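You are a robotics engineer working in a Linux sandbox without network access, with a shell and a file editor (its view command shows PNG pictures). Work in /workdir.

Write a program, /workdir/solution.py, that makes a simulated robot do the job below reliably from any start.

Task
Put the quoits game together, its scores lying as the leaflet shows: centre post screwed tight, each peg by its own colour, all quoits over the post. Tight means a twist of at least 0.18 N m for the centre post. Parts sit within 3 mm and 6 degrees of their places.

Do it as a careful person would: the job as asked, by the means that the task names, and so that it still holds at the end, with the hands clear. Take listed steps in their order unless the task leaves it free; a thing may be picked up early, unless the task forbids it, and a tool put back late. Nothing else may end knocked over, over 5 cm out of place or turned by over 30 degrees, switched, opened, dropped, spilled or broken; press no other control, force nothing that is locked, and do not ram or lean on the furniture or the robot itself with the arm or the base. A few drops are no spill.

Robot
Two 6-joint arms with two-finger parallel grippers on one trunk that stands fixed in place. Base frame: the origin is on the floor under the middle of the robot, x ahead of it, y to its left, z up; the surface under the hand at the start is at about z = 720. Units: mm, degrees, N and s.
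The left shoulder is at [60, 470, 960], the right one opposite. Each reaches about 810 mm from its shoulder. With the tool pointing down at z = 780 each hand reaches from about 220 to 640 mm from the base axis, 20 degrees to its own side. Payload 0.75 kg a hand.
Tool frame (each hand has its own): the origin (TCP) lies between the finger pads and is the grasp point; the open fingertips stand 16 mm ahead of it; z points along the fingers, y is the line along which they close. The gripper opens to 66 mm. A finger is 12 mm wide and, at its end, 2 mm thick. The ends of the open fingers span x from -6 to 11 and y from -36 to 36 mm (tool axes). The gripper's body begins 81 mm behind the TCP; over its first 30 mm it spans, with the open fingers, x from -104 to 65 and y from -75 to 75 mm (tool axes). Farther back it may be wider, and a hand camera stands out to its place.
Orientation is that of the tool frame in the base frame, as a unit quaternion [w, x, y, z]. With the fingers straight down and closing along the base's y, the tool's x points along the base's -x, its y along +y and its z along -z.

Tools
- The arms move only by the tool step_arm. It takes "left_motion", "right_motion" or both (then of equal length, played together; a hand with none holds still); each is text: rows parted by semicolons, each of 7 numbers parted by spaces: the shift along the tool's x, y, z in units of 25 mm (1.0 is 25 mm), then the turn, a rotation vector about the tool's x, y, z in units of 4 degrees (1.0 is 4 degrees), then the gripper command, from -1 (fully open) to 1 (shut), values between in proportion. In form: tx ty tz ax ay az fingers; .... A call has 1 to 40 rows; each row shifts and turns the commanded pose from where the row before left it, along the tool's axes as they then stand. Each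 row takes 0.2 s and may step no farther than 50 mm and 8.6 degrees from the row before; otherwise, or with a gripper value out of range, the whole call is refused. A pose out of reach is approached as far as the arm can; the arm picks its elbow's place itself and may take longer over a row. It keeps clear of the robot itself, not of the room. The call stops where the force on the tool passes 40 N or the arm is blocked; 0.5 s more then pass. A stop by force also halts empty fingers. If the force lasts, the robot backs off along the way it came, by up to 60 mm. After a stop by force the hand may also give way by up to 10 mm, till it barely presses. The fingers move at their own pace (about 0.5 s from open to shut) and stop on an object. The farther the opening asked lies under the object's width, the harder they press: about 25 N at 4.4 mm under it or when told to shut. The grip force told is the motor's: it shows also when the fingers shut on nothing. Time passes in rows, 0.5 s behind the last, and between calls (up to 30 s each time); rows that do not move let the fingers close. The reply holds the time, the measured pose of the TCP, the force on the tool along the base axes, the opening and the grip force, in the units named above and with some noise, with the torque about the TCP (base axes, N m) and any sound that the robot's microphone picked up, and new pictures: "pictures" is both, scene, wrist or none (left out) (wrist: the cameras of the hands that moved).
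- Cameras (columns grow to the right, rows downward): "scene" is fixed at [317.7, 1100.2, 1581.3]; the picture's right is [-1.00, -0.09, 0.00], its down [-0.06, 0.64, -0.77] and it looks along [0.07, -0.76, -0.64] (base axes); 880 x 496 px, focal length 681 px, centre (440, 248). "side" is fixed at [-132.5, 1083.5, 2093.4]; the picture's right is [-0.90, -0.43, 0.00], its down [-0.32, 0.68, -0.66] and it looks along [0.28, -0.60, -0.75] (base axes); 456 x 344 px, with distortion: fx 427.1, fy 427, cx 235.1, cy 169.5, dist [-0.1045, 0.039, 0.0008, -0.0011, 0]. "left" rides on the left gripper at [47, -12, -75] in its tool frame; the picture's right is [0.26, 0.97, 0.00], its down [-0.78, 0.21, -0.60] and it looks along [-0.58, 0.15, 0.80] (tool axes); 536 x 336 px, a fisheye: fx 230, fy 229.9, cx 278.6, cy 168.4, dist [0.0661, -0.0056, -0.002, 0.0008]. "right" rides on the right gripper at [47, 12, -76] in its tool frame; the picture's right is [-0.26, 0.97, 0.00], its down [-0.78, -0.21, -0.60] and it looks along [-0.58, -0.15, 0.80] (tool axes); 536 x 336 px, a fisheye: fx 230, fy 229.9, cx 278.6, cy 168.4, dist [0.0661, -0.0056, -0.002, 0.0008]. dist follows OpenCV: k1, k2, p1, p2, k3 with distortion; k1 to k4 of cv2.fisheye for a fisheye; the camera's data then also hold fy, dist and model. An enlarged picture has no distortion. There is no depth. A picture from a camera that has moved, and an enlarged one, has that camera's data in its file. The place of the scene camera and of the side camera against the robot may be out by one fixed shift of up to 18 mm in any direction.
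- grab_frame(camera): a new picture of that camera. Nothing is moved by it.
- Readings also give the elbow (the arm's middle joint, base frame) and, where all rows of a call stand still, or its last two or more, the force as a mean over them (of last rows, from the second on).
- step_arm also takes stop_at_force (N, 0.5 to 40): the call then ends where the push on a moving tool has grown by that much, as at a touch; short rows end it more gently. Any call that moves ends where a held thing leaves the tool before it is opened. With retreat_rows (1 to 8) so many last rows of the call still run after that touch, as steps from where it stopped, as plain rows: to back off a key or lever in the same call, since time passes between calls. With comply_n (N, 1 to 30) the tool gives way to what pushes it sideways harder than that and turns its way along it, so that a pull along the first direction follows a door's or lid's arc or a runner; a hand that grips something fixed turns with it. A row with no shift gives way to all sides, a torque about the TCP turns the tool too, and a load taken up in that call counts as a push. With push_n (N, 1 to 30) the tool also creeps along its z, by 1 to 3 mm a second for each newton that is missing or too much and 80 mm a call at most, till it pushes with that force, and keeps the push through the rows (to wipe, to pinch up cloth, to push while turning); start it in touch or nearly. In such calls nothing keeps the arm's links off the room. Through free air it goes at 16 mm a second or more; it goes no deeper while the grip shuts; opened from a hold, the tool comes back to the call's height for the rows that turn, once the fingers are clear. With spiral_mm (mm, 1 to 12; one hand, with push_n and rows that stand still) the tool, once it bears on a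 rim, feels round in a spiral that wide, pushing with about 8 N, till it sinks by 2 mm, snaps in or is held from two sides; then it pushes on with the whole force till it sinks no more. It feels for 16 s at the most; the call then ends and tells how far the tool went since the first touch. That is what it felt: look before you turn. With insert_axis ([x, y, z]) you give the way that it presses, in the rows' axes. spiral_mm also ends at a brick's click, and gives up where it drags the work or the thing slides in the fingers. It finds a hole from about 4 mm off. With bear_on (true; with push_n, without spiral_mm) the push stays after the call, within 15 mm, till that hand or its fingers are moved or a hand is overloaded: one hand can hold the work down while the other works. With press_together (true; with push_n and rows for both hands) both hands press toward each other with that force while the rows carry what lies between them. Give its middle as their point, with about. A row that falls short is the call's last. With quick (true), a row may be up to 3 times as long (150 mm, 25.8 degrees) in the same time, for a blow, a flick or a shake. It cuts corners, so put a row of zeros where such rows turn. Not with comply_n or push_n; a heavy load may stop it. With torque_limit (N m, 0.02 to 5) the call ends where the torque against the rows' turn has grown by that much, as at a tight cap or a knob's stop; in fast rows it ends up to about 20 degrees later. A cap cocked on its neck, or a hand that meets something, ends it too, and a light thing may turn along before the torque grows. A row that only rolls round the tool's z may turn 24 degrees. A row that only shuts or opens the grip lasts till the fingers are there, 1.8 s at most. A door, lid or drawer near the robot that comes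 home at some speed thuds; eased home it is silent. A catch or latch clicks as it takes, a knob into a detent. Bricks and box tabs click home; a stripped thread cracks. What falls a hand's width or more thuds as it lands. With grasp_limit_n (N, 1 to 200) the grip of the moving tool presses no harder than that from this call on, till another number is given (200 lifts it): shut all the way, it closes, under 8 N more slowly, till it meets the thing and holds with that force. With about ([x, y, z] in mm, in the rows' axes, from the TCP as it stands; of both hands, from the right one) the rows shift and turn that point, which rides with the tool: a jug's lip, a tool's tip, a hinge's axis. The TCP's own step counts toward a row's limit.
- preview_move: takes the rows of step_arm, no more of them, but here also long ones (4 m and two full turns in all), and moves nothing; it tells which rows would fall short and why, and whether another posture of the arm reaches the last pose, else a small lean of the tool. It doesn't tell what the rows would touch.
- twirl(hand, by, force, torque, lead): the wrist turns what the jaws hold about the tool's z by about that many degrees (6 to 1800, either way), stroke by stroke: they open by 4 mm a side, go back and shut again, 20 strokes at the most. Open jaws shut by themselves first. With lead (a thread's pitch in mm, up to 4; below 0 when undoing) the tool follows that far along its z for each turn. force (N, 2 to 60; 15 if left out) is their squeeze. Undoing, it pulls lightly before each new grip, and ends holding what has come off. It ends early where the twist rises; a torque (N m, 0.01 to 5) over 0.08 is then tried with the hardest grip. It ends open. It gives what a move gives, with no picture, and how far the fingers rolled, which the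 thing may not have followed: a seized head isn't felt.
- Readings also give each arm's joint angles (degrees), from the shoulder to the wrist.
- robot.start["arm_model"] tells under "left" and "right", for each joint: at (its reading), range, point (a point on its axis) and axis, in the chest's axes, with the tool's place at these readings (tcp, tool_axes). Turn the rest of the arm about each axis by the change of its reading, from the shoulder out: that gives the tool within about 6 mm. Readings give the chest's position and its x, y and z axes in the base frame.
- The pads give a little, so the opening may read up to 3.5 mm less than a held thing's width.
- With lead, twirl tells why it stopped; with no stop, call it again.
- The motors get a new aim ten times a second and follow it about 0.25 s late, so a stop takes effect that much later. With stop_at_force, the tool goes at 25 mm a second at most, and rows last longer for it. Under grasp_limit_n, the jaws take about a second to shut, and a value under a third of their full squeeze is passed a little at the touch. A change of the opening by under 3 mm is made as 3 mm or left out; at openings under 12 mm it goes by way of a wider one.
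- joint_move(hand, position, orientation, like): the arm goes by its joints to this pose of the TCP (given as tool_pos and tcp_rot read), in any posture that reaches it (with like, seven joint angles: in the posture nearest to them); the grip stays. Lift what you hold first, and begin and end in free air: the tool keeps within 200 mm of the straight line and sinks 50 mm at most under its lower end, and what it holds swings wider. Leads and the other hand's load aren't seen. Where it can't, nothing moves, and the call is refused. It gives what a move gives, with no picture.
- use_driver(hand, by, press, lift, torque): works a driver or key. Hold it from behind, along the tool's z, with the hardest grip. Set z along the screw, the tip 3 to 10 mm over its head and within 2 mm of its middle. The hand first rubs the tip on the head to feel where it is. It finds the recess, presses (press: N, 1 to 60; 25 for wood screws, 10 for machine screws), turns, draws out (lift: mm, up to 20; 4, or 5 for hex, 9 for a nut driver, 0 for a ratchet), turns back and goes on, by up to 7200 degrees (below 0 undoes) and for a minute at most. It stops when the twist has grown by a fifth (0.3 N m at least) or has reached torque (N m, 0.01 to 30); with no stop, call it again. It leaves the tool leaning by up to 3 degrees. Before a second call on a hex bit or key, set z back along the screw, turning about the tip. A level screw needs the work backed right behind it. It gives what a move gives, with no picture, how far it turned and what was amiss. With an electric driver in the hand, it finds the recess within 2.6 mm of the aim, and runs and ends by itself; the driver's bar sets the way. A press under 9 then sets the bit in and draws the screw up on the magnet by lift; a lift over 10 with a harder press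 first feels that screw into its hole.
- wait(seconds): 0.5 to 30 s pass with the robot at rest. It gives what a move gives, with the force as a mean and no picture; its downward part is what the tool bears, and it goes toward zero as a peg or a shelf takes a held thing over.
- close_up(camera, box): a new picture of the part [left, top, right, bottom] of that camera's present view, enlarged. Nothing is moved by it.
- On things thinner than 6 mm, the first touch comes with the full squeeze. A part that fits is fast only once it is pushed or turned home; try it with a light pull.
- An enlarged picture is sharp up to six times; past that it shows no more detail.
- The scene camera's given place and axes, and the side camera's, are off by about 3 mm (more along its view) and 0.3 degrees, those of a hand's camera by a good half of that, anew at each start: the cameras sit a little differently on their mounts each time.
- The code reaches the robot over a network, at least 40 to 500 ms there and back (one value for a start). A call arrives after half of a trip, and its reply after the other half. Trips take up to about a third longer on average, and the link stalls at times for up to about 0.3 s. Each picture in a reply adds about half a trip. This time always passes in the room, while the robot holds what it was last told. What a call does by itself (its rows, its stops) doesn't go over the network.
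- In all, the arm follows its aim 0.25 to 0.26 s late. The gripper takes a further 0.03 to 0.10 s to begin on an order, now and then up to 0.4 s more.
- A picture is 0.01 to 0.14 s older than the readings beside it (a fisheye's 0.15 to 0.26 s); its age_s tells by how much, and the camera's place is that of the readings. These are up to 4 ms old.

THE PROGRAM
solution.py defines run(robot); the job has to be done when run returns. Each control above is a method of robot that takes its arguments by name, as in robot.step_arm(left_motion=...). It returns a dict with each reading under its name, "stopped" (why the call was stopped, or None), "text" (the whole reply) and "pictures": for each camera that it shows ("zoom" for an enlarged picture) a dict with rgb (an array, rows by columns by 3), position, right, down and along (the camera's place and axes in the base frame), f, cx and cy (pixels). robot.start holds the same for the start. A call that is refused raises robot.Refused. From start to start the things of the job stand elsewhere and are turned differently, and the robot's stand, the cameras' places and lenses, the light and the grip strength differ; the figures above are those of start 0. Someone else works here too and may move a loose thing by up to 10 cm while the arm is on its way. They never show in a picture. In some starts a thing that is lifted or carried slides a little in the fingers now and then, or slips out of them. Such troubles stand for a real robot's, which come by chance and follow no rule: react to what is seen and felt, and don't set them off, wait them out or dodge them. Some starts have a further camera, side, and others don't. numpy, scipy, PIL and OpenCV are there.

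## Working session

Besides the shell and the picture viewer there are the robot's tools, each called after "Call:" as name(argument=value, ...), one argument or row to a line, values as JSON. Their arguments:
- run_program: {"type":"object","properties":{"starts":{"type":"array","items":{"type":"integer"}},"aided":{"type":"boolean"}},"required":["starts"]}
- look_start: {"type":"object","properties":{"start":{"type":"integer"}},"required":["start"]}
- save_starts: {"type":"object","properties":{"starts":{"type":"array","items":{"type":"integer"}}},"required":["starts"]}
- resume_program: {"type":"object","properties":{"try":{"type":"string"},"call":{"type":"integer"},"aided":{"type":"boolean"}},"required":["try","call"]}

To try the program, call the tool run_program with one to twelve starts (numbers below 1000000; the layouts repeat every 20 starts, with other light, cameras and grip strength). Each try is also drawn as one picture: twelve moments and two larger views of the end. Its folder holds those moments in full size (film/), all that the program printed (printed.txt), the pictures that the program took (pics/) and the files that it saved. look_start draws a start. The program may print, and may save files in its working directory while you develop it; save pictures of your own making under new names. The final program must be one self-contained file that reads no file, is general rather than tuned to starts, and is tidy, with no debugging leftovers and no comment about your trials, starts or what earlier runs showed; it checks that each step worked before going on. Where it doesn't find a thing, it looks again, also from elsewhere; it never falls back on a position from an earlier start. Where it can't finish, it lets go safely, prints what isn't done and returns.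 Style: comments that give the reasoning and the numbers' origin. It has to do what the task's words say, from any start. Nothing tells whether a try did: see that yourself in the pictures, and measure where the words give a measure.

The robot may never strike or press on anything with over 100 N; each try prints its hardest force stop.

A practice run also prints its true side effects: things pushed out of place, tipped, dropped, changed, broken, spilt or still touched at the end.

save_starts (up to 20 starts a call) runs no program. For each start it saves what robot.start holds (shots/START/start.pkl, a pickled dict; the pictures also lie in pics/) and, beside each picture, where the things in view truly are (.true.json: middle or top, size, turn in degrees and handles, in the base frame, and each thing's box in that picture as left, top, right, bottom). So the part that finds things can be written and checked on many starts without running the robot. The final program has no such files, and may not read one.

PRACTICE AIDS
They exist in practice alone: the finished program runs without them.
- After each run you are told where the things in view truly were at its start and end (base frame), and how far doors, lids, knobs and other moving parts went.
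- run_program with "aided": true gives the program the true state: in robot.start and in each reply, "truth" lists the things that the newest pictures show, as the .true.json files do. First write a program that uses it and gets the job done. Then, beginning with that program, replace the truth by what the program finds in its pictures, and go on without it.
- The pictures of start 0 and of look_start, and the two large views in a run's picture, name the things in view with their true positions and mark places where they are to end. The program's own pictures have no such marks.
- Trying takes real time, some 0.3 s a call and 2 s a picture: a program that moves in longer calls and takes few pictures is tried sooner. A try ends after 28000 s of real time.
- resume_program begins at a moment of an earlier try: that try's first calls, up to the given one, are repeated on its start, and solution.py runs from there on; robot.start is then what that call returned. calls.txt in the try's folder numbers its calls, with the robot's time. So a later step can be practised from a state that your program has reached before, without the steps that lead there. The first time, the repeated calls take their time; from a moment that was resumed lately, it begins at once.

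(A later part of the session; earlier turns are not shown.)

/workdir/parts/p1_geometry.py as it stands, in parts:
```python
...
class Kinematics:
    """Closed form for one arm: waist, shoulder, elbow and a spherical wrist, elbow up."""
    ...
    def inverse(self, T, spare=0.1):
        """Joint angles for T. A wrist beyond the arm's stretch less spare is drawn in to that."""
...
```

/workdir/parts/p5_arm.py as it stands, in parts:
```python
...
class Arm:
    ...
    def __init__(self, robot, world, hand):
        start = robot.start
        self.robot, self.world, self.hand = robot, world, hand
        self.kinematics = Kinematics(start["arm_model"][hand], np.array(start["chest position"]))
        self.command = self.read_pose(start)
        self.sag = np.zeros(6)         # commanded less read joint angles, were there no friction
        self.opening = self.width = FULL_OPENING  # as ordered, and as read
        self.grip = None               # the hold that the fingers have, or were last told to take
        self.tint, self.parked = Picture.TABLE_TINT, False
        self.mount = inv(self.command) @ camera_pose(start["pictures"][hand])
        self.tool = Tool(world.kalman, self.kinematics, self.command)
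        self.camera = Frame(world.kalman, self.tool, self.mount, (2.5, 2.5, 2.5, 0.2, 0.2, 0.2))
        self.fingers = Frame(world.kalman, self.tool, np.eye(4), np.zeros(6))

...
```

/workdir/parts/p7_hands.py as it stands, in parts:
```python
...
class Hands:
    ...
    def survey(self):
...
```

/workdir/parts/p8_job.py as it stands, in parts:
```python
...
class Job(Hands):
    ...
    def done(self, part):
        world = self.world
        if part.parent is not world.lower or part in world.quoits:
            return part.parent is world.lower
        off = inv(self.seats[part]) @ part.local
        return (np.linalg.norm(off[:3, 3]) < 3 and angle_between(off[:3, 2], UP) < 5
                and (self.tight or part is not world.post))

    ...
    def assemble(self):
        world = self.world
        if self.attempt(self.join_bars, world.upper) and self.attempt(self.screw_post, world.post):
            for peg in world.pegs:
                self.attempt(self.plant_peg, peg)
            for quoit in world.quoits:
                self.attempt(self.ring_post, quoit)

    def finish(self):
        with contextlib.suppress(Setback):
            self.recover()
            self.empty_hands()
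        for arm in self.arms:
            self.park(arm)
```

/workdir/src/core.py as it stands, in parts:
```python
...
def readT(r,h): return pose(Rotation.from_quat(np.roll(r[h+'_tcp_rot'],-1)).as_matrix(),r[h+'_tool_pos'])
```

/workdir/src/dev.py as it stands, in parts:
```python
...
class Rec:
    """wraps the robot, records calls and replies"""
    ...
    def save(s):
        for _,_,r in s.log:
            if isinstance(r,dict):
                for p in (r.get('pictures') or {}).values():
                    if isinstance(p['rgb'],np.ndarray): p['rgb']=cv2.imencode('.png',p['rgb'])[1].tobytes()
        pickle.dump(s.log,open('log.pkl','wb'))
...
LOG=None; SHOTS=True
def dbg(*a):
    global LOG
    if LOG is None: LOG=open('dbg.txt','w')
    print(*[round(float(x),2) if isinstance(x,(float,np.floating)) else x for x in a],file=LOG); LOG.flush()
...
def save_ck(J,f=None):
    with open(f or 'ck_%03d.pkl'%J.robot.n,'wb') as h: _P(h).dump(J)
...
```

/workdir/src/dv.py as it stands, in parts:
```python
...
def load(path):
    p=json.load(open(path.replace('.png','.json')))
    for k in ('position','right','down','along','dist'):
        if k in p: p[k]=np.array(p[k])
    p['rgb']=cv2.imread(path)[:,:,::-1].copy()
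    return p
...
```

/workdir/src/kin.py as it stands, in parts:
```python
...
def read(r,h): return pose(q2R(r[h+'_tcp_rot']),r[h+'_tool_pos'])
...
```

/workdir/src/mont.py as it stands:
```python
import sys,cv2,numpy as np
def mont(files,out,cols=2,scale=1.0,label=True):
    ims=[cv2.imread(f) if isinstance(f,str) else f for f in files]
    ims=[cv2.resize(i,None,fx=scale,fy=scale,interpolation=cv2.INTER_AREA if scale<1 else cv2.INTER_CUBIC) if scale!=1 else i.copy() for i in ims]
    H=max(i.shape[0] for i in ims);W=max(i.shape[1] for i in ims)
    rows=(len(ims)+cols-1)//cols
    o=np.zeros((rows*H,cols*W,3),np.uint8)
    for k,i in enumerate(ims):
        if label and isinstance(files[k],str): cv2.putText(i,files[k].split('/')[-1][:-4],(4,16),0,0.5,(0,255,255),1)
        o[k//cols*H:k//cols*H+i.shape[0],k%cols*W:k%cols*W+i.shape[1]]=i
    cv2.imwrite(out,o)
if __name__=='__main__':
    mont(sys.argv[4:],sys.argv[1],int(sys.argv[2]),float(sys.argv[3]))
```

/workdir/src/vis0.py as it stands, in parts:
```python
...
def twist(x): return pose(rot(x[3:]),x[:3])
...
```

```bash
cd /workdir && cat src/core.py src/dev.py src/ed.py src/t_plan.py src/plan_all.sh src/t_map.py src/show.sh src/sol_dev.py src/mkck.py src/replay.py; cat solution.py; ls runs sv shots
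```

```text
import glob
for _f in sorted(glob.glob('/workdir/parts/p*.py')): exec(compile(open(_f).read(),_f,'exec'))
np.set_printoptions(precision=2,suppress=True,linewidth=200)
PAL=dict(table=(170,130,90),paper=(255,255,255),wood=(90,170,230),post=(20,60,130),red=(0,0,255),blue=(255,0,0),green=(0,170,0),yellow=(0,255,255))
def classimg(p):
    o=np.zeros(p.image.shape,'f4')
    for k,m in zip(KINDS,p.maps): o=o*(1-m[...,None])+m[...,None]*np.array(PAL[k])
    return (o*(0.25+0.75*p.clear[...,None])).astype('u1')
def readT(r,h): return pose(Rotation.from_quat(np.roll(r[h+'_tcp_rot'],-1)).as_matrix(),r[h+'_tool_pos'])
# development hooks: overlays, logs
import sys; sys.path.insert(0,'/workdir/src')
import core, pickle, os, time
from core import *
def overlay(W,view,S=1.5):
    p=view.picture; im=cv2.resize(p.image[...,::-1].astype('u1'),None,fx=S,fy=S,interpolation=cv2.INTER_CUBIC)
    for t in W.things:
        if t.known:
            M=inv(view.camera.pose)@t.pose; pts=t.shape.edges(inv(M)[:3,3])[0]; px=p.project(apply(M,pts)); v=view.visibility(t,M)(pts,px)
            for u in px[v]: cv2.circle(im,tuple(((u+.5)*S).astype(int)),0,(0,0,255) if t.misses else (255,0,255),-1)
    return im
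class Rec:
    """wraps the robot, records calls and replies"""
    def __init__(s,robot): s.r=robot; s.start=robot.start; s.Refused=robot.Refused; s.log=[('start',{},robot.start)]; s.truth=robot.start.get('truth'); s.n=0
    def __getattr__(s,name):
        def f(**k):
            s.n+=1
            try: r=getattr(s.r,name)(**k)
            except s.Refused as e: s.log.append((name,k,('refused',str(e)))); raise
            s.log.append((name,k,r)); s.truth=r.get('truth') or s.truth; s.clock=r.get('clock',0) or s.__dict__.get('clock',0); return r
        return f
    def save(s):
        for _,_,r in s.log:
            if isinstance(r,dict):
                for p in (r.get('pictures') or {}).values():
                    if isinstance(p['rgb'],np.ndarray): p['rgb']=cv2.imencode('.png',p['rgb'])[1].tobytes()
        pickle.dump(s.log,open('log.pkl','wb'))
def loadlog(f):
    L=pickle.load(open(f,'rb'))
    for _,_,r in L:
        if isinstance(r,dict):
            for p in (r.get('pictures') or {}).values(): p['rgb']=cv2.imdecode(np.frombuffer(p['rgb'],'u1'),1)
    return L
class Replay:
    class Refused(Exception): pass
    class End(BaseException): pass
    def __init__(s,f): s.log=loadlog(f); s.start=s.log[0][2]; s.n=0
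    def __getattr__(s,name):
        def f(**k):
            s.n+=1
            if s.n>=len(s.log) or s.log[s.n][0]!=name: print('replay ends at',s.n,name); raise Replay.End()
            r=s.log[s.n][2]
            if isinstance(r,tuple): raise s.Refused(r[1])
            return r
        return f
LOG=None; SHOTS=True
def dbg(*a):
    global LOG
    if LOG is None: LOG=open('dbg.txt','w')
    print(*[round(float(x),2) if isinstance(x,(float,np.floating)) else x for x in a],file=LOG); LOG.flush()
core.dbg=dbg
_look=Arm.look; _track=World.track; _search=World.search; _fit=View.fit; _absorb=World.absorb
notes=[]; last={}
def fit(s,t,M,sp):
    f=_fit(s,t,M,sp); last['f']=f; last['gate']=''; return f
def absorb(s,t,c,f):
    r=_absorb(s,t,c,f); last['gate']='' if r else 'GATE'; return r
def nm(t): return t.name[:3] if t.name[0]!='q' else 'q'+t.name[-1]
def track(s,t,v):
    last['f']=None; r=_track(s,t,v); f=last['f']
    if f and f.in_view>=24: notes.append('%s:%d/%.2f%s%s'%(nm(t),f.in_view,f.quality,last['gate'],{True:'',False:'!',None:'?'}[r]))
    return r
def search(s,t,v):
    r=_search(s,t,v)
    if r: notes.append('FOUND-%s%s'%(nm(t),apply(t.pose,t.shape.middle).round()))
    return r
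def look(s,data=None):
    notes.clear(); v=_look(s,data); n=s.robot.n
    tag='%03d%s'%(n,s.hand[0]); dbg('  look',tag,*notes)
    if SHOTS: os.makedirs('ov',exist_ok=True); cv2.imwrite('ov/%s.jpg'%tag,overlay(s.world,v),[1,88])
    return v
Arm.look=look; World.track=track; World.search=search; View.fit=fit; World.absorb=absorb
_err=Arm.error
def error(s,g,p):
    o,t=_err(s,g,p); dbg('  err',o,t); return o,t
Arm.error=error
def compare(W,rob):
    for t in W.things:
        if t.known and rob.truth:
            c=apply(t.pose,t.shape.middle); key=t.name.split()[0]
            c2=[u for u in rob.truth if key in u['name'] and ('peg' in u['name'])==('peg' in t.name)]
            if c2:
                u=min(c2,key=lambda u:np.linalg.norm(c-u['centre'])); dbg('   cmp',t.name,c.round(1),'true',u['centre'],'yaw %.1f'%heading(t.pose[:,0]),u['yaw'],u['tilt'])
_play=Arm.play
JOINTS=False
def play(s,path,**k):
    a0,q0=s.aim,s.tool.q; r=_play(s,path,**k)
    if JOINTS: dbg('     n%d'%len(path),'back',path[min(1,len(path)-1)]-a0,'daim',path[-1]-a0,'dq',s.tool.q-q0,'lag',path[-1]-s.tool.q)
    return r
Arm.play=play
class _P(pickle.Pickler):
    def persistent_id(s,o): return 'robot' if isinstance(o,Rec) else 'view' if isinstance(o,View) else None
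def save_ck(J,f=None):
    with open(f or 'ck_%03d.pkl'%J.robot.n,'wb') as h: _P(h).dump(J)
def load_ck(f,rob):
    u=pickle.Unpickler(open(f,'rb')); u.persistent_load=lambda k:rob if k=='robot' else None; return u.load()
def tr(rob,*keys):
    for u in rob.truth or ():
        if any(k in u['name'] for k in keys): dbg('      TRUE',u['name'],u['centre'],'yaw',u['yaw'],'tilt',u['tilt'],u['foot_top_z'])
class F:
    def __init__(s,p): s.p='/workdir/parts/'+p+'.py'; s.s=open(s.p).read()
    def rep(s,a,b):
        assert s.s.count(a)==1,(s.s.count(a),a); s.s=s.s.replace(a,b); return s
    def cut(s,a,b,new):
        assert s.s.count(a)==1,(s.s.count(a),a); i=s.s.index(a); j=s.s.index(b,i) if b else len(s.s); s.s=s.s[:i]+new+s.s[j:]; return s
    def __enter__(s): return s
    def __exit__(s,e,*a):
        if e is None: open(s.p,'w').write(s.s)
# dry run of the whole job on surveyed layouts, with a perfect robot and no pictures
import sys; sys.path.insert(0,'/workdir/src')
from t_sv import *
import traceback
class Fake:
    class Refused(Exception): pass
    def __init__(s,J): s.J=J; s.T={a.hand:a.kinematics.forward(a.tool.q) for a in J.arms}; s.n=0; s.rows=0; s.strokes=0; s.truth=None
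    def step_arm(s,**k):
        s.n+=1; r={'stopped':None}
        for a in s.J.arms:
            h=a.hand
            if h+'_motion' in k:
                for row in k[h+'_motion'].split(';'):
                    v=np.array(row.split(),float); s.rows+=1
                    if np.linalg.norm(v[:3])>2 or (np.linalg.norm(v[3:6])>2.15 and (abs(v[:5]).max()>1e-4 or abs(v[5])>6)): raise s.Refused(row)
                    s.T[h]=s.T[h]@twist(v[:6]*np.repeat([25,4],3))
            T=s.T[h]; r.update({h+'_tool_pos':T[:3,3],h+'_tcp_rot':np.roll(Rotation.from_matrix(T[:3,:3]).as_quat(),1),h+'_width':a.held.shape.girth if a.held else a.opening,h+'_grip_force':0,h+'_contact_force':0,h+'_ft_torque':[0,0,0]})
        if 'torque_limit' in k:
            s.strokes+=1
            if s.strokes>4: r['stopped']='torque'; p=s.J.world.post; p.put(p.parent,shift(z=24),(0,)*6)
        return r
def setup(i):
    core.dbg=dev.dbg=lambda *a:0
    Arm.look=dev.look; J,T,views=replay(i); W=J.world; W.fit_leaflet(views); W.fit_rack(); J.planner.map_table(views)
    for t in W.kit: t.misses=0
    J.racked={p:inv(W.rack.pose)@p.pose for p in W.pegs}
    rob=Fake(J); Arm.look=lambda s,d=None: setattr(rob,'n',rob.n+1); Arm.holds=lambda s,t:True; Arm.FRICTION=np.zeros(6); Arm.press=lambda *a:0; Arm.error=dev._err
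    for a in J.arms: a.robot=rob; a.command=rob.T[a.hand]
    J.robot=rob
    return J,rob
if __name__=='__main__':
  for i in sys.argv[1:]:
    J,rob=setup(i); out=[]
    def d(*a):
        if a[0]=='TAKE': out.append('%s/%s%.0f'%(a[1][:3] if a[1][0]!='q' else 'q',a[2][0],a[3]))
        elif a[0]=='SET DOWN': out.append('>%d,%d'%tuple(a[2][:2]))
        elif a[0]=='site': out.append('site(%d %d,%d %d)'%(a[1],*a[2][:2],a[3]))
        elif a[0]=='SETBACK' and out[-1:]!=['!!'+str(a[1])]: out.append('!!'+str(a[1]))
    core.dbg=d; core.print=lambda *a:0; t0=time.time()
    try: J.assemble(); J.finish()
    except Exception: traceback.print_exc()
    import t_map; cv2.imwrite('/tmp/map%s.png'%i,t_map.draw(J,i))
    print(i,'%.0fs %d calls %d rows'%(time.time()-t0,rob.n,rob.rows),' '.join(out),'UNDONE' if not all(J.done(t) for t in J.world.kit[1:]) else 'ok',flush=True)
export OMP_NUM_THREADS=1 OPENBLAS_NUM_THREADS=1; cd /workdir; (timeout 560 python3 src/t_plan.py $(seq 0 9) >/tmp/o1 2>&1 & timeout 560 python3 src/t_plan.py $(seq 10 19) > /tmp/o2 2>&1; wait); cat /tmp/o1 /tmp/o2 | cut -c1-400
import sys; sys.path.insert(0,'/workdir/src')
from t_sv import *
import mont
def draw(J,title,S=0.4):
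    W=J.world; im=np.full((int(800*S),int(1200*S),3),255,'u1')
    px=lambda p: np.round(np.column_stack([(650-np.atleast_2d(p)[:,1])*S,(900-np.atleast_2d(p)[:,0])*S])).astype(np.int32)
    for a in J.arms:
        k=a.kinematics
        for r,c in ((k.stretch-8,(200,200,200)),(k.stretch-8+k.hand/2,(230,230,230))): cv2.circle(im,tuple(px(k.shoulder)[0]),int(r*S),c,1)
    cv2.line(im,tuple(px([184,650])[0]),tuple(px([184,-550])[0]),(0,0,0),1)
    g=np.array(list(itertools.product(range(100,900,5),range(-550,650,5)))); E=J.planner.edges; cv2.polylines(im,[cv2.convexHull(px(g[(g@E[:,:2].T+E[:,2]).max(1)<0]))],True,(255,150,0),1)
    col={'red':(0,0,255),'blu':(255,0,0),'gre':(0,160,0),'yel':(0,210,210),'cen':(20,60,140),'lea':(220,220,220),'upp':(60,140,200)}
    for t in W.things[::-1]:
        if t.known: cv2.fillConvexPoly(im,cv2.convexHull(px(apply(t.pose,t.shape.cloud))),col.get(t.name[:3],(120,180,230)))
    if J.planner.site is not None:
        for p in px(J.planner.cross_lines(J.planner.site)): cv2.circle(im,tuple(p),2,(255,0,255),-1)
    cv2.putText(im,title,(4,18),0,.6,(0,0,0),2); cv2.rectangle(im,(0,0),im.shape[1::-1],(0,0,0),1)
    return im
if __name__=='__main__':
    ims=[]
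    from t_plan import setup
    for i in sys.argv[1:]:
        J,rob=setup(i); J.planner.choose_site(); ims.append(draw(J,i))
    k=J.arms[0].kinematics; print(k.shoulder,k.upper,k.fore,k.hand,k.stretch)
    mont.mont(ims,'/workdir/v/a.png',3,1)
d=${1:-$(ls -d /workdir/runs/* | tail -1)}
grep -v "  look " $d/dbg.txt | sed 's/TRUE //; s/cross bar//; s/centre//; s/\.0,/,/g; s/\.0\]/]/g; s/\.0 / /g' | sed 's/  */ /g' | cut -c1-${2:-200}
import sys; sys.path.insert(0,'/workdir/src')
from dev import *
def run(robot):
    rob=Rec(robot)
    try: go(rob)
    finally: rob.save()
def go(rob):
    J=Job(rob); J.survey()
    J.attempt(J.place_lower_bar)
    J.attempt(J.join_bars)
    J.attempt(J.screw_post)
    for c in COLOURS: J.attempt(J.plant_peg,c)
    for q in J.world.quoits: J.attempt(J.ring_post,q)
# mkck.py rundir call... : replays with the present code and saves the state after those calls
import sys,os; sys.path.insert(0,'/workdir'); sys.path.insert(0,'/workdir/src')
import dev
from dev import *
f=os.path.abspath(sys.argv[1]); calls=[int(a) for a in sys.argv[2:]]; os.makedirs('/tmp/rp',exist_ok=True); os.chdir('/tmp/rp')
dev.SHOTS=False
class R(Replay):
    def __getattr__(s,name):
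        g=Replay.__getattr__(s,name)
        def h(**k):
            return g(**k)
        return h
rob=Rec(Replay(f+'/log.pkl')); J=Job(rob)
_l=Arm.look
def look(s,data=None):
    v=_l(s,data)
    if rob.n in calls: save_ck(J,f+'/ck_%03d.pkl'%rob.n); print('saved',rob.n)
    if rob.n>=max(calls): sys.exit()
    return v
Arm.look=look
J.survey(); J.attempt(J.place_lower_bar); J.attempt(J.join_bars); J.attempt(J.screw_post)
for c in COLOURS: J.attempt(J.plant_peg,c)
import sys,os; sys.path.insert(0,'/workdir'); sys.path.insert(0,'/workdir/src')
import dev, solution
f=os.path.abspath(sys.argv[1]); os.makedirs('/tmp/rp',exist_ok=True); os.chdir('/tmp/rp'); os.system('rm -rf ov')
dev.JOINTS=len(sys.argv)>2
rob=dev.Rec(dev.Replay(f+'/log.pkl'))
try: solution.go(rob)
except dev.Replay.End: pass
import sys; sys.path.insert(0,'/workdir/src')
from dev import *
def run(robot):
    rob=Rec(robot)
    try: go(rob)
    finally: rob.save()
def go(rob):
    J=Job(rob); J.survey(); save_ck(J,'ck_survey.pkl'); dbg('calls',rob.n); W=J.world
    rob.truth=rob.start['truth']; compare(W,rob)
    d=rob.start['pictures']['scene']; C=camera_pose(d); P=Picture(d)
    corners=apply(W.leaflet.pose,[(LEAFLET_DEPTH,210,LEAFLET_HEIGHT),(LEAFLET_DEPTH,-210,LEAFLET_HEIGHT),(0,-210,0),(0,210,0)])
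    px=P.project(apply(inv(C),corners)); lo=np.maximum(px.min(0)-12,0); hi=np.minimum(px.max(0)+12,np.array(d['rgb'].shape[1::-1])-1)
    z=rob.close_up(camera='scene',box=[int(lo[0]),int(lo[1]),int(hi[0]),int(hi[1])])['pictures']['zoom']
    q=Picture(z).project(apply(inv(camera_pose(z)),corners)).astype('f4')
    H=cv2.getPerspectiveTransform(q,np.array([(20,20),(650,20),(650,512),(20,512)],'f4'))
    cv2.imwrite('leaf.png',cv2.warpPerspective(z['rgb'][...,::-1],H,(670,532)))
runs:
002_start2
003_start2
004_start0
004_start5
005_start3
006_start0
006_start12
007_start0
007_start12
008_start0
008_start12
009_start0
009_start5
010_start0
011_start0
012_start0
013_start0
014_start0
015_start0
016_start0
017_start0
018_start0
019_start0
020_start0
021_start0
021_start1
021_start2
021_start3
021_start4
021_start5
021_start6
021_start7
021_start8
021_start9
022_start10
022_start11
022_start12
022_start13
022_start14
022_start15
022_start16
022_start17
022_start18
022_start19

shots:
0
1
10
11
12
13
14
15
16
17
18
19
2
3
4
5
6
7
8
9

sv:
0.pkl
1.pkl
10.pkl
11.pkl
12.pkl
13.pkl
14.pkl
15.pkl
16.pkl
17.pkl
18.pkl
19.pkl
2.pkl
3.pkl
4.pkl
5.pkl
6.pkl
7.pkl
8.pkl
9.pkl
```

```bash
cd /workdir && python3 - <<'E'
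s=open('src/dev.py').read()
s=s.replace("""    if LOG is None: LOG=open('dbg.txt','w')
""","""    if LOG is None: LOG=open('dbg.txt','w')
    if a[0]=='STEP':
        J=a[2]; save_ck(J); a=('STEP',a[1],'call',J.robot.n,'clock',J.robot.__dict__.get('clock'))
""")
open('src/dev.py','w').write(s)
E
cat > src/sol_dev.py <<'E'
import sys; sys.path.insert(0,'/workdir/src')
from dev import *
def run(robot):
    rob=Rec(robot)
    try: go(rob)
    finally: rob.save()
def go(rob):
    J=Job(rob); J.survey(); J.assemble(); J.finish()
    dbg('END',rob.n,rob.clock,[t.name for t in J.world.kit[1:] if not J.done(t)])
E
cp src/sol_dev.py solution.py; cat src/t_sv.py; python3 src/t_map.py 0 1 3 5 7 9 10 15 12
```

```text
# replays the survey pictures of the saved logs; prints look lines and errors against the truth
import sys,os,json; sys.path.insert(0,'/workdir/src')
import dev
from dev import *
os.makedirs('/tmp/rp',exist_ok=True); os.chdir('/tmp/rp')
def truth_of(L):
    return [u for u in L[0][2]['truth']]
def true_dist(t,c,T):
    key=t.name.split()[0]
    c2=[u for u in T if key in u['name'] and ('peg' in u['name'])==('peg' in t.name)]
    return min([np.linalg.norm(c-u['centre']) for u in c2] or [-1])
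def replay(i,shots=False,hook=None):
    dev.SHOTS=shots; rob=Rec(Replay('/workdir/sv/%s.pkl'%i)); L=rob.r.log; J=Job(rob); T=truth_of(L); views=[]
    if hook: hook(J,T)
    for a in J.arms: a.find_fingers(rob.start['pictures'][a.hand]); a.look(rob.start['pictures'][a.hand])
    for n,(name,k,r) in enumerate(L):
        if name=='grab_frame' and n<19:
            rob.n=n; a=J.arms[k['camera']=='right']; v=a.look(r['pictures'][a.hand]); views.append((v.picture,a.camera.pose))
    return J,T,views
if __name__=='__main__':
    verbose='-v' in sys.argv; ids=[a for a in sys.argv[1:] if a!='-v'] or range(20)
    for i in ids:
        lines=[]; core.dbg=dev.dbg=lambda *a: lines.append(' '.join(map(str,a)))
        t0=time.time(); J,T,views=replay(i,verbose); W=J.world; s=' '.join(lines)
        print(i,'%.0fs'%(time.time()-t0),'table %.1f'%W.table.pose[2,3],'gates',s.count('GATE'),'miss',s.count('!'),'found',s.count('FOUND'),[round(true_dist(t,apply(t.pose,t.shape.middle),T)) if t.known else None for t in W.kit],[t.name for t in W.kit if t.misses],J.arms[0].tool.error,J.arms[1].tool.error,flush=True)
        if verbose: print('\n'.join(lines))
[ 60.  470.  960.1] 305.8460723959031 299.95514664696117 199.66261542912832 605.8012190428642
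```

View /workdir/v/a.png

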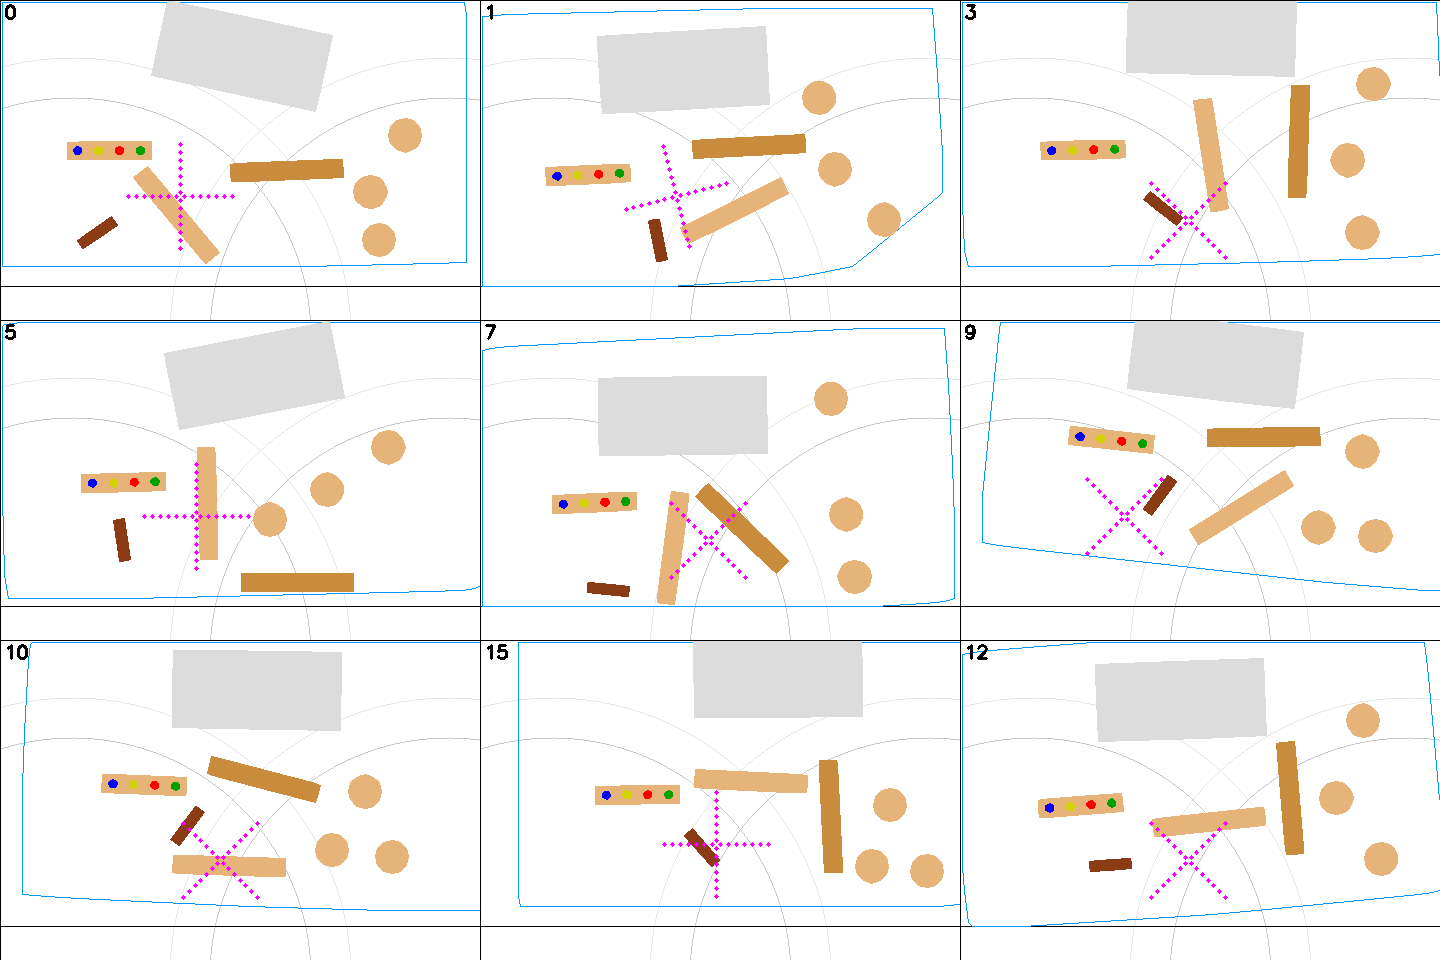

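View /workdir/start0/pics/000_scene.png

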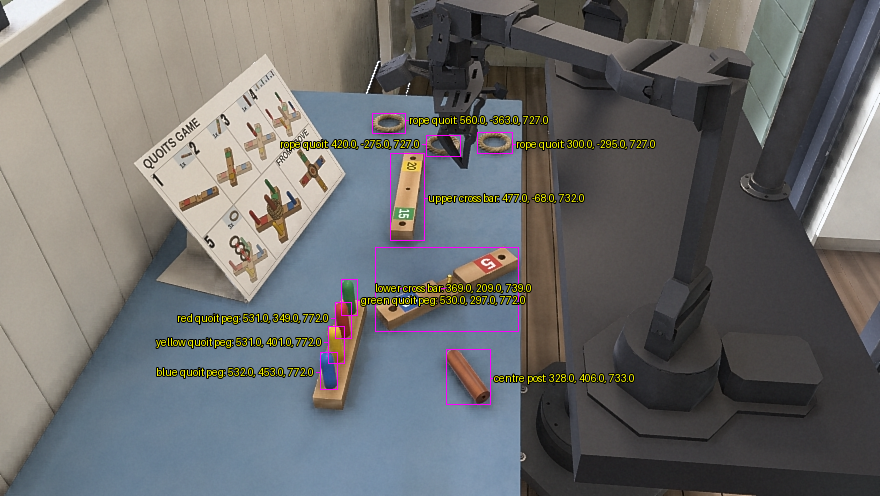

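Call:
run_program(
  starts=[0],
  aided=true,
)

```text
start 0: the program ran to its end; ended at 1025 s after 559 calls; force stops 0; side effects: none; picture: runs/023_start0/film.png
truly, at the start (base frame, mm): lower cross bar middle [369.0, 209.0, 739.0], turned 39.0 degrees; upper cross bar middle [477.0, -68.0, 732.0], turned 92.0 degrees; red quoit peg middle [531.0, 349.0, 772.0], turned -91.0 degrees; blue quoit peg middle [532.0, 453.0, 772.0], turned -91.0 degrees; green quoit peg middle [530.0, 297.0, 772.0], turned -91.0 degrees; yellow quoit peg middle [531.0, 401.0, 772.0], turned -91.0 degrees; rope quoit middle [300.0, -295.0, 727.0], turned -121.0 degrees; rope quoit middle [420.0, -275.0, 727.0], turned -90.0 degrees; rope quoit middle [560.0, -363.0, 727.0], turned 111.0 degrees; centre post middle [328.0, 406.0, 733.0], turned 123.0 degrees
truly, at the end (base frame, mm): lower cross bar middle [416.0, 219.0, 739.0], turned -105.0 degrees; upper cross bar middle [416.0, 219.0, 732.0], turned -14.0 degrees; red quoit peg middle [446.0, 333.0, 770.0], turned -17.0 degrees; blue quoit peg middle [385.0, 105.0, 770.0], turned 146.0 degrees; green quoit peg middle [530.0, 190.0, 770.0], turned -108.0 degrees; yellow quoit peg middle [302.0, 246.0, 770.0], turned -129.0 degrees; rope quoit middle [416.0, 219.0, 751.0], turned -90.0 degrees; rope quoit middle [416.0, 219.0, 765.0], turned -104.0 degrees; rope quoit middle [415.0, 219.0, 779.0], turned -113.0 degrees; centre post middle [416.0, 219.0, 795.0], turned -120.0 degrees
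quoit 2: the fingers missed the quoit 2
```

```bash
cd /workdir; ls runs/023_start0; bash src/show.sh runs/023_start0 150 | grep -v "^ err" | head -150; grep -c err runs/023_start0/dbg.txt
```

```text
calls.txt
ck_018.pkl
ck_070.pkl
ck_227.pkl
ck_266.pkl
ck_307.pkl
ck_354.pkl
ck_391.pkl
ck_439.pkl
ck_477.pkl
ck_505.pkl
dbg.txt
film
film.png
log.pkl
ov
pics
printed.txt
solution.py
leaflet 0.47 [667.5 67. 719.7] -12.17
STEP upper bar call 18 clock 34.5
site True [410. 220. 719.72] -105.0
TAKE lower bar left 1.44 [ 38.5 -0. 21. 0. -180. -0. ] [ 35.24 34.71 106.13 0.1 39.29 74.99]
closed 43.8 25.6 None
in hand [ 0.16 0.06 -0.47 0.33 -0.61 -0.34] 43.8
SET DOWN lower bar [410. 220. 719.72] [ 40.18 39.13 96.59 -0. 44.27 -64.82]
site False [410.43 219.29 719.66] -104.99
TAKE upper bar left 4.71 [ 49.54 -0. 20.35 0. -156. -0. ] [ 44.73 65.37 45.82 20.37 52.75 126.83]
closed 43.7 25.1 None
in hand [-0.53 0.1 -0.28 0.21 0.3 -0.2 ] 43.7
JOIN
 at [-0.19 0.83 18.62 0.35 0.31 0.07] [-4, 3, 0.7]
 at [ 0.57 -0.58 -0.05 0.09 0.75 0.02] [-0.9, 1.5, 2.8]
seated upper bar [ 0.63 -0.32 -0.03 0.2 0.53 -0.09] 0
STEP post call 70 clock 117.8
TAKE post left 1.28 [ -4.21 0. 79.96 0.05 118. -0.03] [ 26.62 34.2 116.15 -16.11 55.46 -17.1 ]
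closed 24.4 25.2 None
in hand [ 0.6 0.36 0.18 0.54 0.45 -1. ] 24.4
SET DOWN post [360. 450. 719.97] [ 33.8 37.2 116.74 -48.64 78.12 158.11]
TAKE post left 0 [ -0. 0. 80. 127.28 127.28 0. ] [ 4.01 12.35 131.08 -0.07 36.55 4.07]
closed 24.7 25.4 None
in hand [-0.6 0.22 -0.07 -0.24 0.38 -0. ] 24.7
MOUNT
 at [ 1.49 -4.54 6.23 -4.35 -0.9 0.15] [2.4, -0.5, 2.5]
stroke False -149.81 None [-0.01, 0.13, 0.13] 24.7 30.37
closed 24.4 25.2 None
stroke False -149.27 None [-0.24, -0.02, 0.15] 24.4 27.66
closed 24.4 25.2 None
stroke False -149.35 None [0.09, 0.2, 0.15] 24.6 25.73
closed 24.7 25.3 None
stroke False -149.73 None [0.17, -0.11, 0.1] 24.7 25.12
closed 24.6 24.7 None
stroke False -149.56 None [0.05, -0.11, 0.06] 24.4 24.1
closed 24.6 25 None
stroke False 69.3 stopped in row 11 (left hand): the torque grew by the amount asked; the commanded pose is now the measured one [0.07, 0.04, -0.23] 2
closed 24.7 25.6 None
stroke True 105.73 None [0, 0, 0.36] 24.4 21.65
closed 24.4 24.7 None
stroke False 147.64 stopped in row 2 (left hand): the torque grew by the amount asked; the commanded pose is now the measured one [-0.02, 0.04, -0.16]
closed 24.6 25.1 None
stroke True 130.42 stopped in row 8 (left hand): the torque grew by the amount asked; the commanded pose is now the measured one [0.18, 0.13, -0.1] 24
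seated post [ 0.4 0.2 -2.35 0.37 0.2 165.14] 0
STEP red peg call 227 clock 414.7
TAKE red peg left 0 [ -0. -2.5 50. -127.28 -127.28 0. ] [ 14.47 39.31 86.42 0.19 54.39 -75.64]
closed 18.6 25 None
in hand [-0.21 -0.1 -0.07 -0.42 0.17 -0. ] 18.7
PLANT 0
 at [ 0.88 0.24 17.77 1.67 0.17 -0.2 ] [-4, 3, 9.9]
PLANT 12
 at [-1.38 -0.94 12.81 0.46 1.22 -0.32] [-4.1, 2.1, 0.7]
 at [-0.66 0.37 6.17 4.73 -0.83 -0.18] [-1, 0.2, 10]
 at [-0.49 -0.26 0.76 0.82 0.04 0.07] [-1.7, 0.8, 6.7]
seated red peg [ -0.27 -0.17 -0.27 -0.42 -0.18 -179.89] 0
STEP blue peg call 266 clock 480.2
TAKE blue peg left 0 [ 0.65 2.41 50. 109.58 -142.8 -0. ] [ 1.34 37.14 90.69 0.03 52.26 76.32]
closed 18.6 24.5 None
in hand [-0.09 0.12 0.38 1.22 0.05 0.01] 18.6
PLANT 0
 at [ 1.09 -1.44 14.22 -2. 0.03 -0.26] [-2.8, 2.4, 2.7]
 at [ 0.14 -1.1 9.42 -5.79 3.15 -0.26] [1.1, 0.4, 11]
 at [ 0.06 -0.64 -0.44 -2.34 0.39 0.1 ] [-2.1, 2.5, 16.5]
seated blue peg [ -0.09 -0.07 -0.74 -1.08 0.13 -15.01] 0
STEP green peg call 307 clock 545.8
TAKE green peg left 0 [ 2.41 -0.65 50. -23.49 -178.46 0. ] [20.05 42.23 80.65 0.14 57.37 4.97]
closed 18.6 25.2 None
in hand [ 0.02 0.11 -0.19 0.44 -2.45 0. ] 18.6
PLANT 0
 at [ 1.68 0.62 16.26 0.02 -0.71 -0.11] [-2.2, 1.9, 2.5]
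PLANT 12
 at [-0.85 0.49 12.19 -1.29 1.38 0.12] [0.7, 2, 0.6]
 at [-0.35 1.56 4.66 2.54 4.62 0.16] [-4.3, 4, 7.7]
 at [ 1.8 2.31 -0.62 0.07 -1.55 0.46] [-1.8, 2, 7.4]
seated green peg [-0.65 -0.09 -0.38 -0.6 0.07 89.92] 0
STEP yellow peg call 354 clock 618.8
TAKE yellow peg left 0 [ 2.5 -0. 50. -0. -180. 0. ] [ 7.87 38.03 88.73 0.51 53.45 7.56]
closed 18.9 24.9 None
in hand [-0.14 -0.34 0.21 -0.03 -2.78 -0. ] 18.7
PLANT 0
 at [ 0.74 -0.57 14.18 -0.59 -0.19 0.02] [-1.7, 1.3, 3.8]
 at [ 0.36 -1.35 5.74 -0.33 3.9 -0.09] [-4, 1.1, 8.2]
 at [ 0.37 -1.29 0.61 0.19 3.15 -0.4 ] [-1.4, 0.7, 12.1]
seated yellow peg [ 0.63 -0.29 2.77 -0.95 2.89 59.97] 0
STEP quoit 1 call 391 clock 679.4
TAKE quoit 1 right 0 [ 2.17 1.25 10. -46.59 173.87 0. ] [ 35.83 24. 131.75 -0.01 24.17 5.83]
closed 40.2 0.1 None
in hand [-0.49 -0.07 0.12 0.1 1.01 -0. ] 40.2
SET DOWN quoit 1 [329.99 -0.01 727.19] [60. 55.45 63.31 0.01 61.15 30. ]
TAKE quoit 1 left 0 [ 1.25 -2.17 10. -90. -155.88 -0. ] [60.12 55.67 62.85 -0.08 61.54 0.16]
closed 39.9 0.1 None
in hand [ 0.3 -0.14 0.92 0.76 0.19 0. ] 40.0
RING
 at [ 0.75 -0.79 0.71 0.03 -0.16 0.13] 40.3
seated quoit 1 [ 0. 0. 31. 0. 0. 0.] 0
STEP quoit 2 call 439 clock 786.5
TAKE quoit 2 right 0 [ 2.5 0. 10. -0. 180. 0. ] [ 28.31 35.53 105.45 0.07 38.95 28.25]
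closed 41 0.2 None
in hand [-0.34 -0.1 0.09 0.32 0.72 -0. ] 41.0
SET DOWN quoit 2 [360. -30.01 727.25] [55.6 53.54 67.24 0.03 59.12 25.59]
TAKE quoit 2 left 0.64 [ -0. -0.78 11.27 120.95 120.95 -12.71] [58.89 55.63 63.57 0.2 48.86 -1.24]
closed 37.4 0.1 None
SETBACK the fingers missed the quoit 2
STEP quoit 2 call 477 clock 868.0
TAKE quoit 2 left 0.64 [ -0. -0.78 11.27 120.95 120.95 -12.71] [58.87 55.65 63.53 0.21 48.92 -1.26]
closed 38 0 None
in hand [ 0.56 -0.35 1.84 -0.26 -0.32 0.05] 38.0
RING
 at [ 0.29 -0.09 1.78 0.14 0.14 0.27] 38.4
seated quoit 2 [ 0. 0. 45. 0. 0. 0.] 0
STEP quoit 3 call 505 clock 917.2
TAKE quoit 3 right 0 [ 2.5 -0. 10. 0. 180. 0. ] [12.13 50.06 74.54 0.09 55.36 12.07]
closed 39.1 0 None
in hand [-0.14 -0.1 0.06 0.14 1.44 0. ] 39.3
SET DOWN quoit 3 [390. -60.01 727.15] [51.21 52.4 69.62 0.04 57.87 -8.81]
TAKE quoit 3 left 2.15 [ 0.18 0.66 11.76 130.67 100.27 -25.4 ] [59.92 58.43 59.89 -8.62 40.74 20.4 ]
closed 40.3 0.1 None
in hand [ 0.99 -0.59 0.82 0.04 -0.08 -0.01] 40.6
RING
 at [-0.04 -0.09 1.74 0.05 -0.01 0.04] 41.0
seated quoit 3 [ 0. 0. 59. 0. 0. 0.] 0
END 559 1024.8 []
127
```

View /workdir/runs/023_start0/film.png

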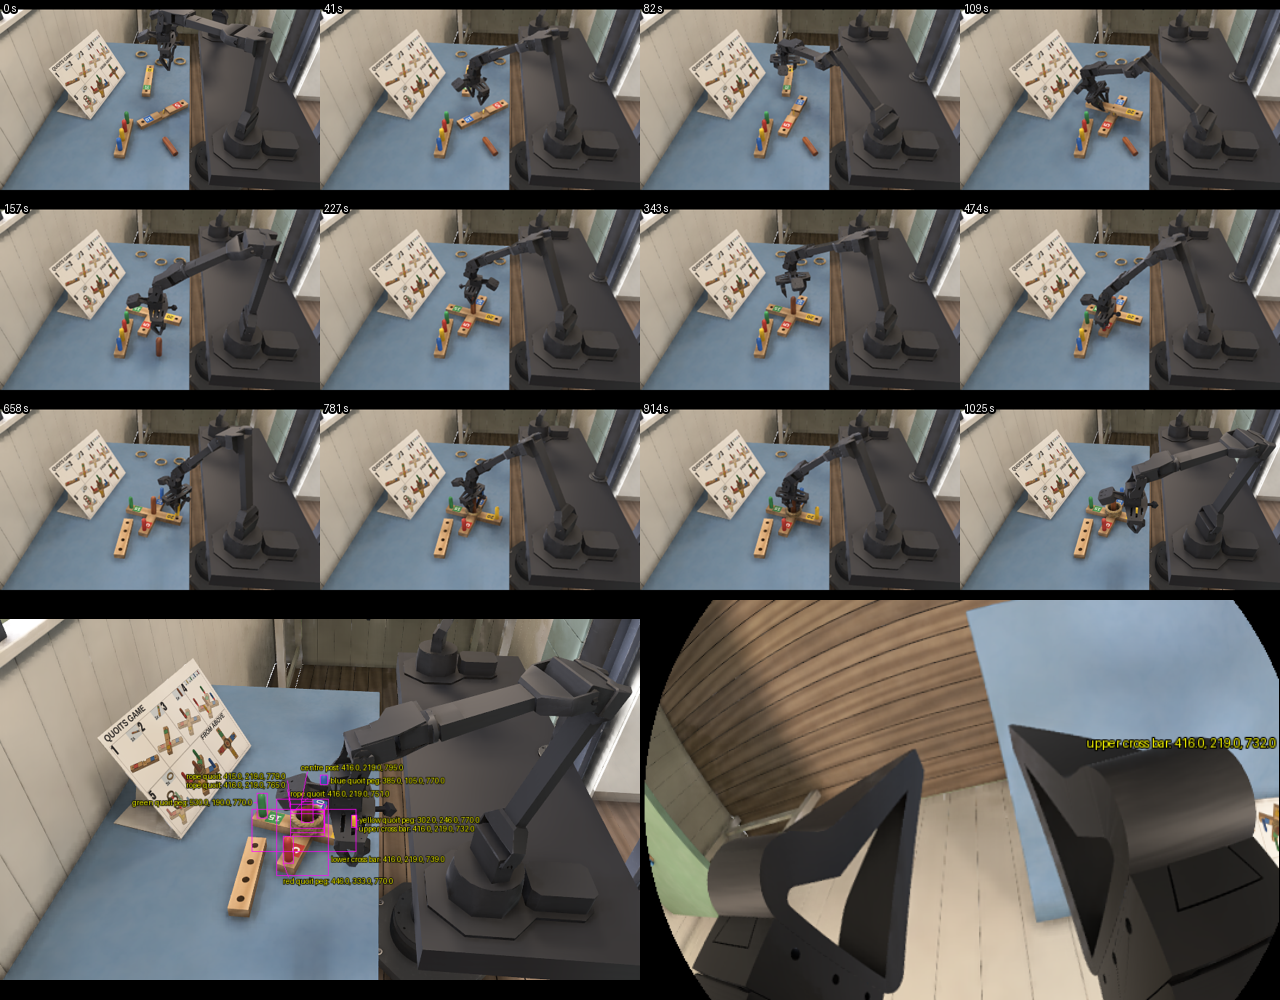

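```bash
cd /workdir && ls -l --time-style=full-iso runs/023_start0 | awk '{print $5,$7,$9}'; ls -l --time-style=full-iso runs/023_start0/pics | awk '{print $7,$9}' | sed -n '2p;50p;100p;150p;$p'; head -5 runs/023_start0/calls.txt | cut -c1-200; cat > src/t_roll.py <<'E'
import sys; sys.path.insert(0,'/workdir/src')
from dev import *
L=pickle.load(open(sys.argv[1]+'/log.pkl','rb')); st=L[0][2]; a,b=int(sys.argv[2]),int(sys.argv[3])
K={h:Kinematics(st['arm_model'][h],np.array(st['chest position'])) for h in('left','right')}; C={h:readT(st,h) for h in K}
for n,(name,k,r) in enumerate(L):
    if name!='step_arm' or isinstance(r,tuple): continue
    for h in K:
        if h+'_motion' in k:
            q0=K[h].inverse(C[h]); rows=k[h+'_motion'].split(';')
            for row in rows: v=np.array(row.split(),float); C[h]=C[h]@twist(v[:6]*np.repeat([25,4],3))
            if r['stopped']: C[h]=readT(r,h)
            q=K[h].inverse(C[h])
            if a<=n<=b and (abs(q[5]-q0[5])>5 or len(sys.argv)>4): print(n,len(rows),'d6 %.0f'%(q[5]-q0[5]),'lag',q-K[h].inverse(readT(r,h)),r[h+'_contact_force'],r[h+'_ft_torque'],r[h+'_width'],k.get('torque_limit',''),(r['stopped'] or '')[:20])
E
python3 src/t_roll.py runs/023_start0 110 227; grep -c grab runs/023_start0/calls.txt; nproc; free -g
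```

```text
  
12022 00:00:00.000000000 calls.txt
4295395 21:23:33.316121214 ck_018.pkl
4295364 21:25:13.400775234 ck_070.pkl
4295525 21:31:17.817451525 ck_227.pkl
4295533 21:32:44.406208058 ck_266.pkl
4295530 21:34:08.272147996 ck_307.pkl
4295529 21:35:53.120240897 ck_354.pkl
4295392 21:37:28.080236728 ck_391.pkl
4295532 21:39:39.656161973 ck_439.pkl
4295883 21:41:11.798989754 ck_477.pkl
4295530 21:42:12.457138260 ck_505.pkl
23793 21:44:04.604771394 dbg.txt
4096 21:44:23.836173959 film
1347746 00:00:00.000000000 film.png
65502120 21:44:05.880173202 log.pkl
4096 21:44:01.824173031 ov
20480 21:44:01.662240979 pics
40 21:41:11.795594191 printed.txt
288 21:22:59.383626768 solution.py
00:00:00.000000000 000_left.json
00:00:00.000000000 060_left.json
00:00:00.000000000 129_left.json
00:00:00.000000000 228_left.json
00:00:00.000000000 612_left.png
1 3.6 s step_arm
2 3.7 s grab_frame
3 7.2 s step_arm
4 7.3 s grab_frame
5 10.9 s step_arm
120 22 d6 -161 lag [-0.1   1.22  1.33 -0.1   0.28 -0.19] [0.7, -0.7, 12.4] [-0.01, 0.13, 0.13] 24.7 0.12 
123 16 d6 300 lag [-0.08 -0.08  0.22 -0.05  0.    0.28] [0.2, 0.9, -0.6] [-0.06, -0.01, -0.01] 59.7  
127 39 d6 -300 lag [-0.2   1.33  1.13 -0.04  0.46 -0.73] [1.5, -1.6, 10.3] [-0.24, -0.02, 0.15] 24.4 0.12 
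130 16 d6 299 lag [-0.11 -0.11  0.4   0.05 -0.11  0.47] [2.1, -1.4, 0.3] [0.07, 0.01, -0.13] 60.5  
143 39 d6 -300 lag [-0.11  1.15  0.99 -0.08  0.23 -0.65] [2.2, -1.1, 10.0] [0.09, 0.2, 0.15] 24.6 0.12 
146 16 d6 299 lag [-0.09 -0.17  0.22 -0.28  0.02  0.81] [0.6, -1.0, 0.1] [-0.02, -0.08, -0.14] 59.5  
150 39 d6 -299 lag [ 0.01  1.16  0.98 -0.14  0.29 -0.27] [3.4, -2.7, 8.0] [0.17, -0.11, 0.1] 24.7 0.12 
153 16 d6 300 lag [-0.11 -0.19  0.33 -0.11 -0.13  0.29] [2.0, -0.8, -1.2] [0.04, 0.07, -0.05] 59.7  
157 39 d6 -300 lag [-0.06  1.15  0.95 -0.02  0.27 -0.44] [1.4, -0.6, 8.8] [0.05, -0.11, 0.06] 24.4 0.12 
160 16 d6 300 lag [-0.08 -0.16  0.3   0.03 -0.05 -0.08] [2.9, -1.7, -1.0] [0.01, 0.09, -0.02] 59.5  
173 39 d6 -81 lag [0. 0. 0. 0. 0. 0.] [1.0, -1.0, 1.8] [0.07, 0.04, -0.23] 24.4 0.12 stopped in row 11 (l
176 6 d6 81 lag [-0.2   0.12 -0.04 -0.01  0.16 -0.38] [0.0, 0.0, 0.8] [0.04, 0.03, -0.15] 60.5  
189 17 d6 -45 lag [ 0.52  0.98  0.79 -0.34  0.32 -1.45] [4.4, -2.0, 6.3] [0.0, 0.0, 0.36] 24.4 0.21 
192 4 d6 45 lag [ 0.09  0.09 -0.12 -0.35 -0.36 -0.32] [-3.4, 1.7, 0.2] [-0.02, -0.05, -0.09] 59.5  
223 17 d6 -19 lag [0. 0. 0. 0. 0. 0.] [0.3, 0.0, 4.4] [0.18, 0.13, -0.1] 24.6 0.21 stopped in row 8 (le
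219
2
               total        used        free      shared  buff/cache   available
Mem:               3           0           3           0           0           3
Swap:              0           0           0
```

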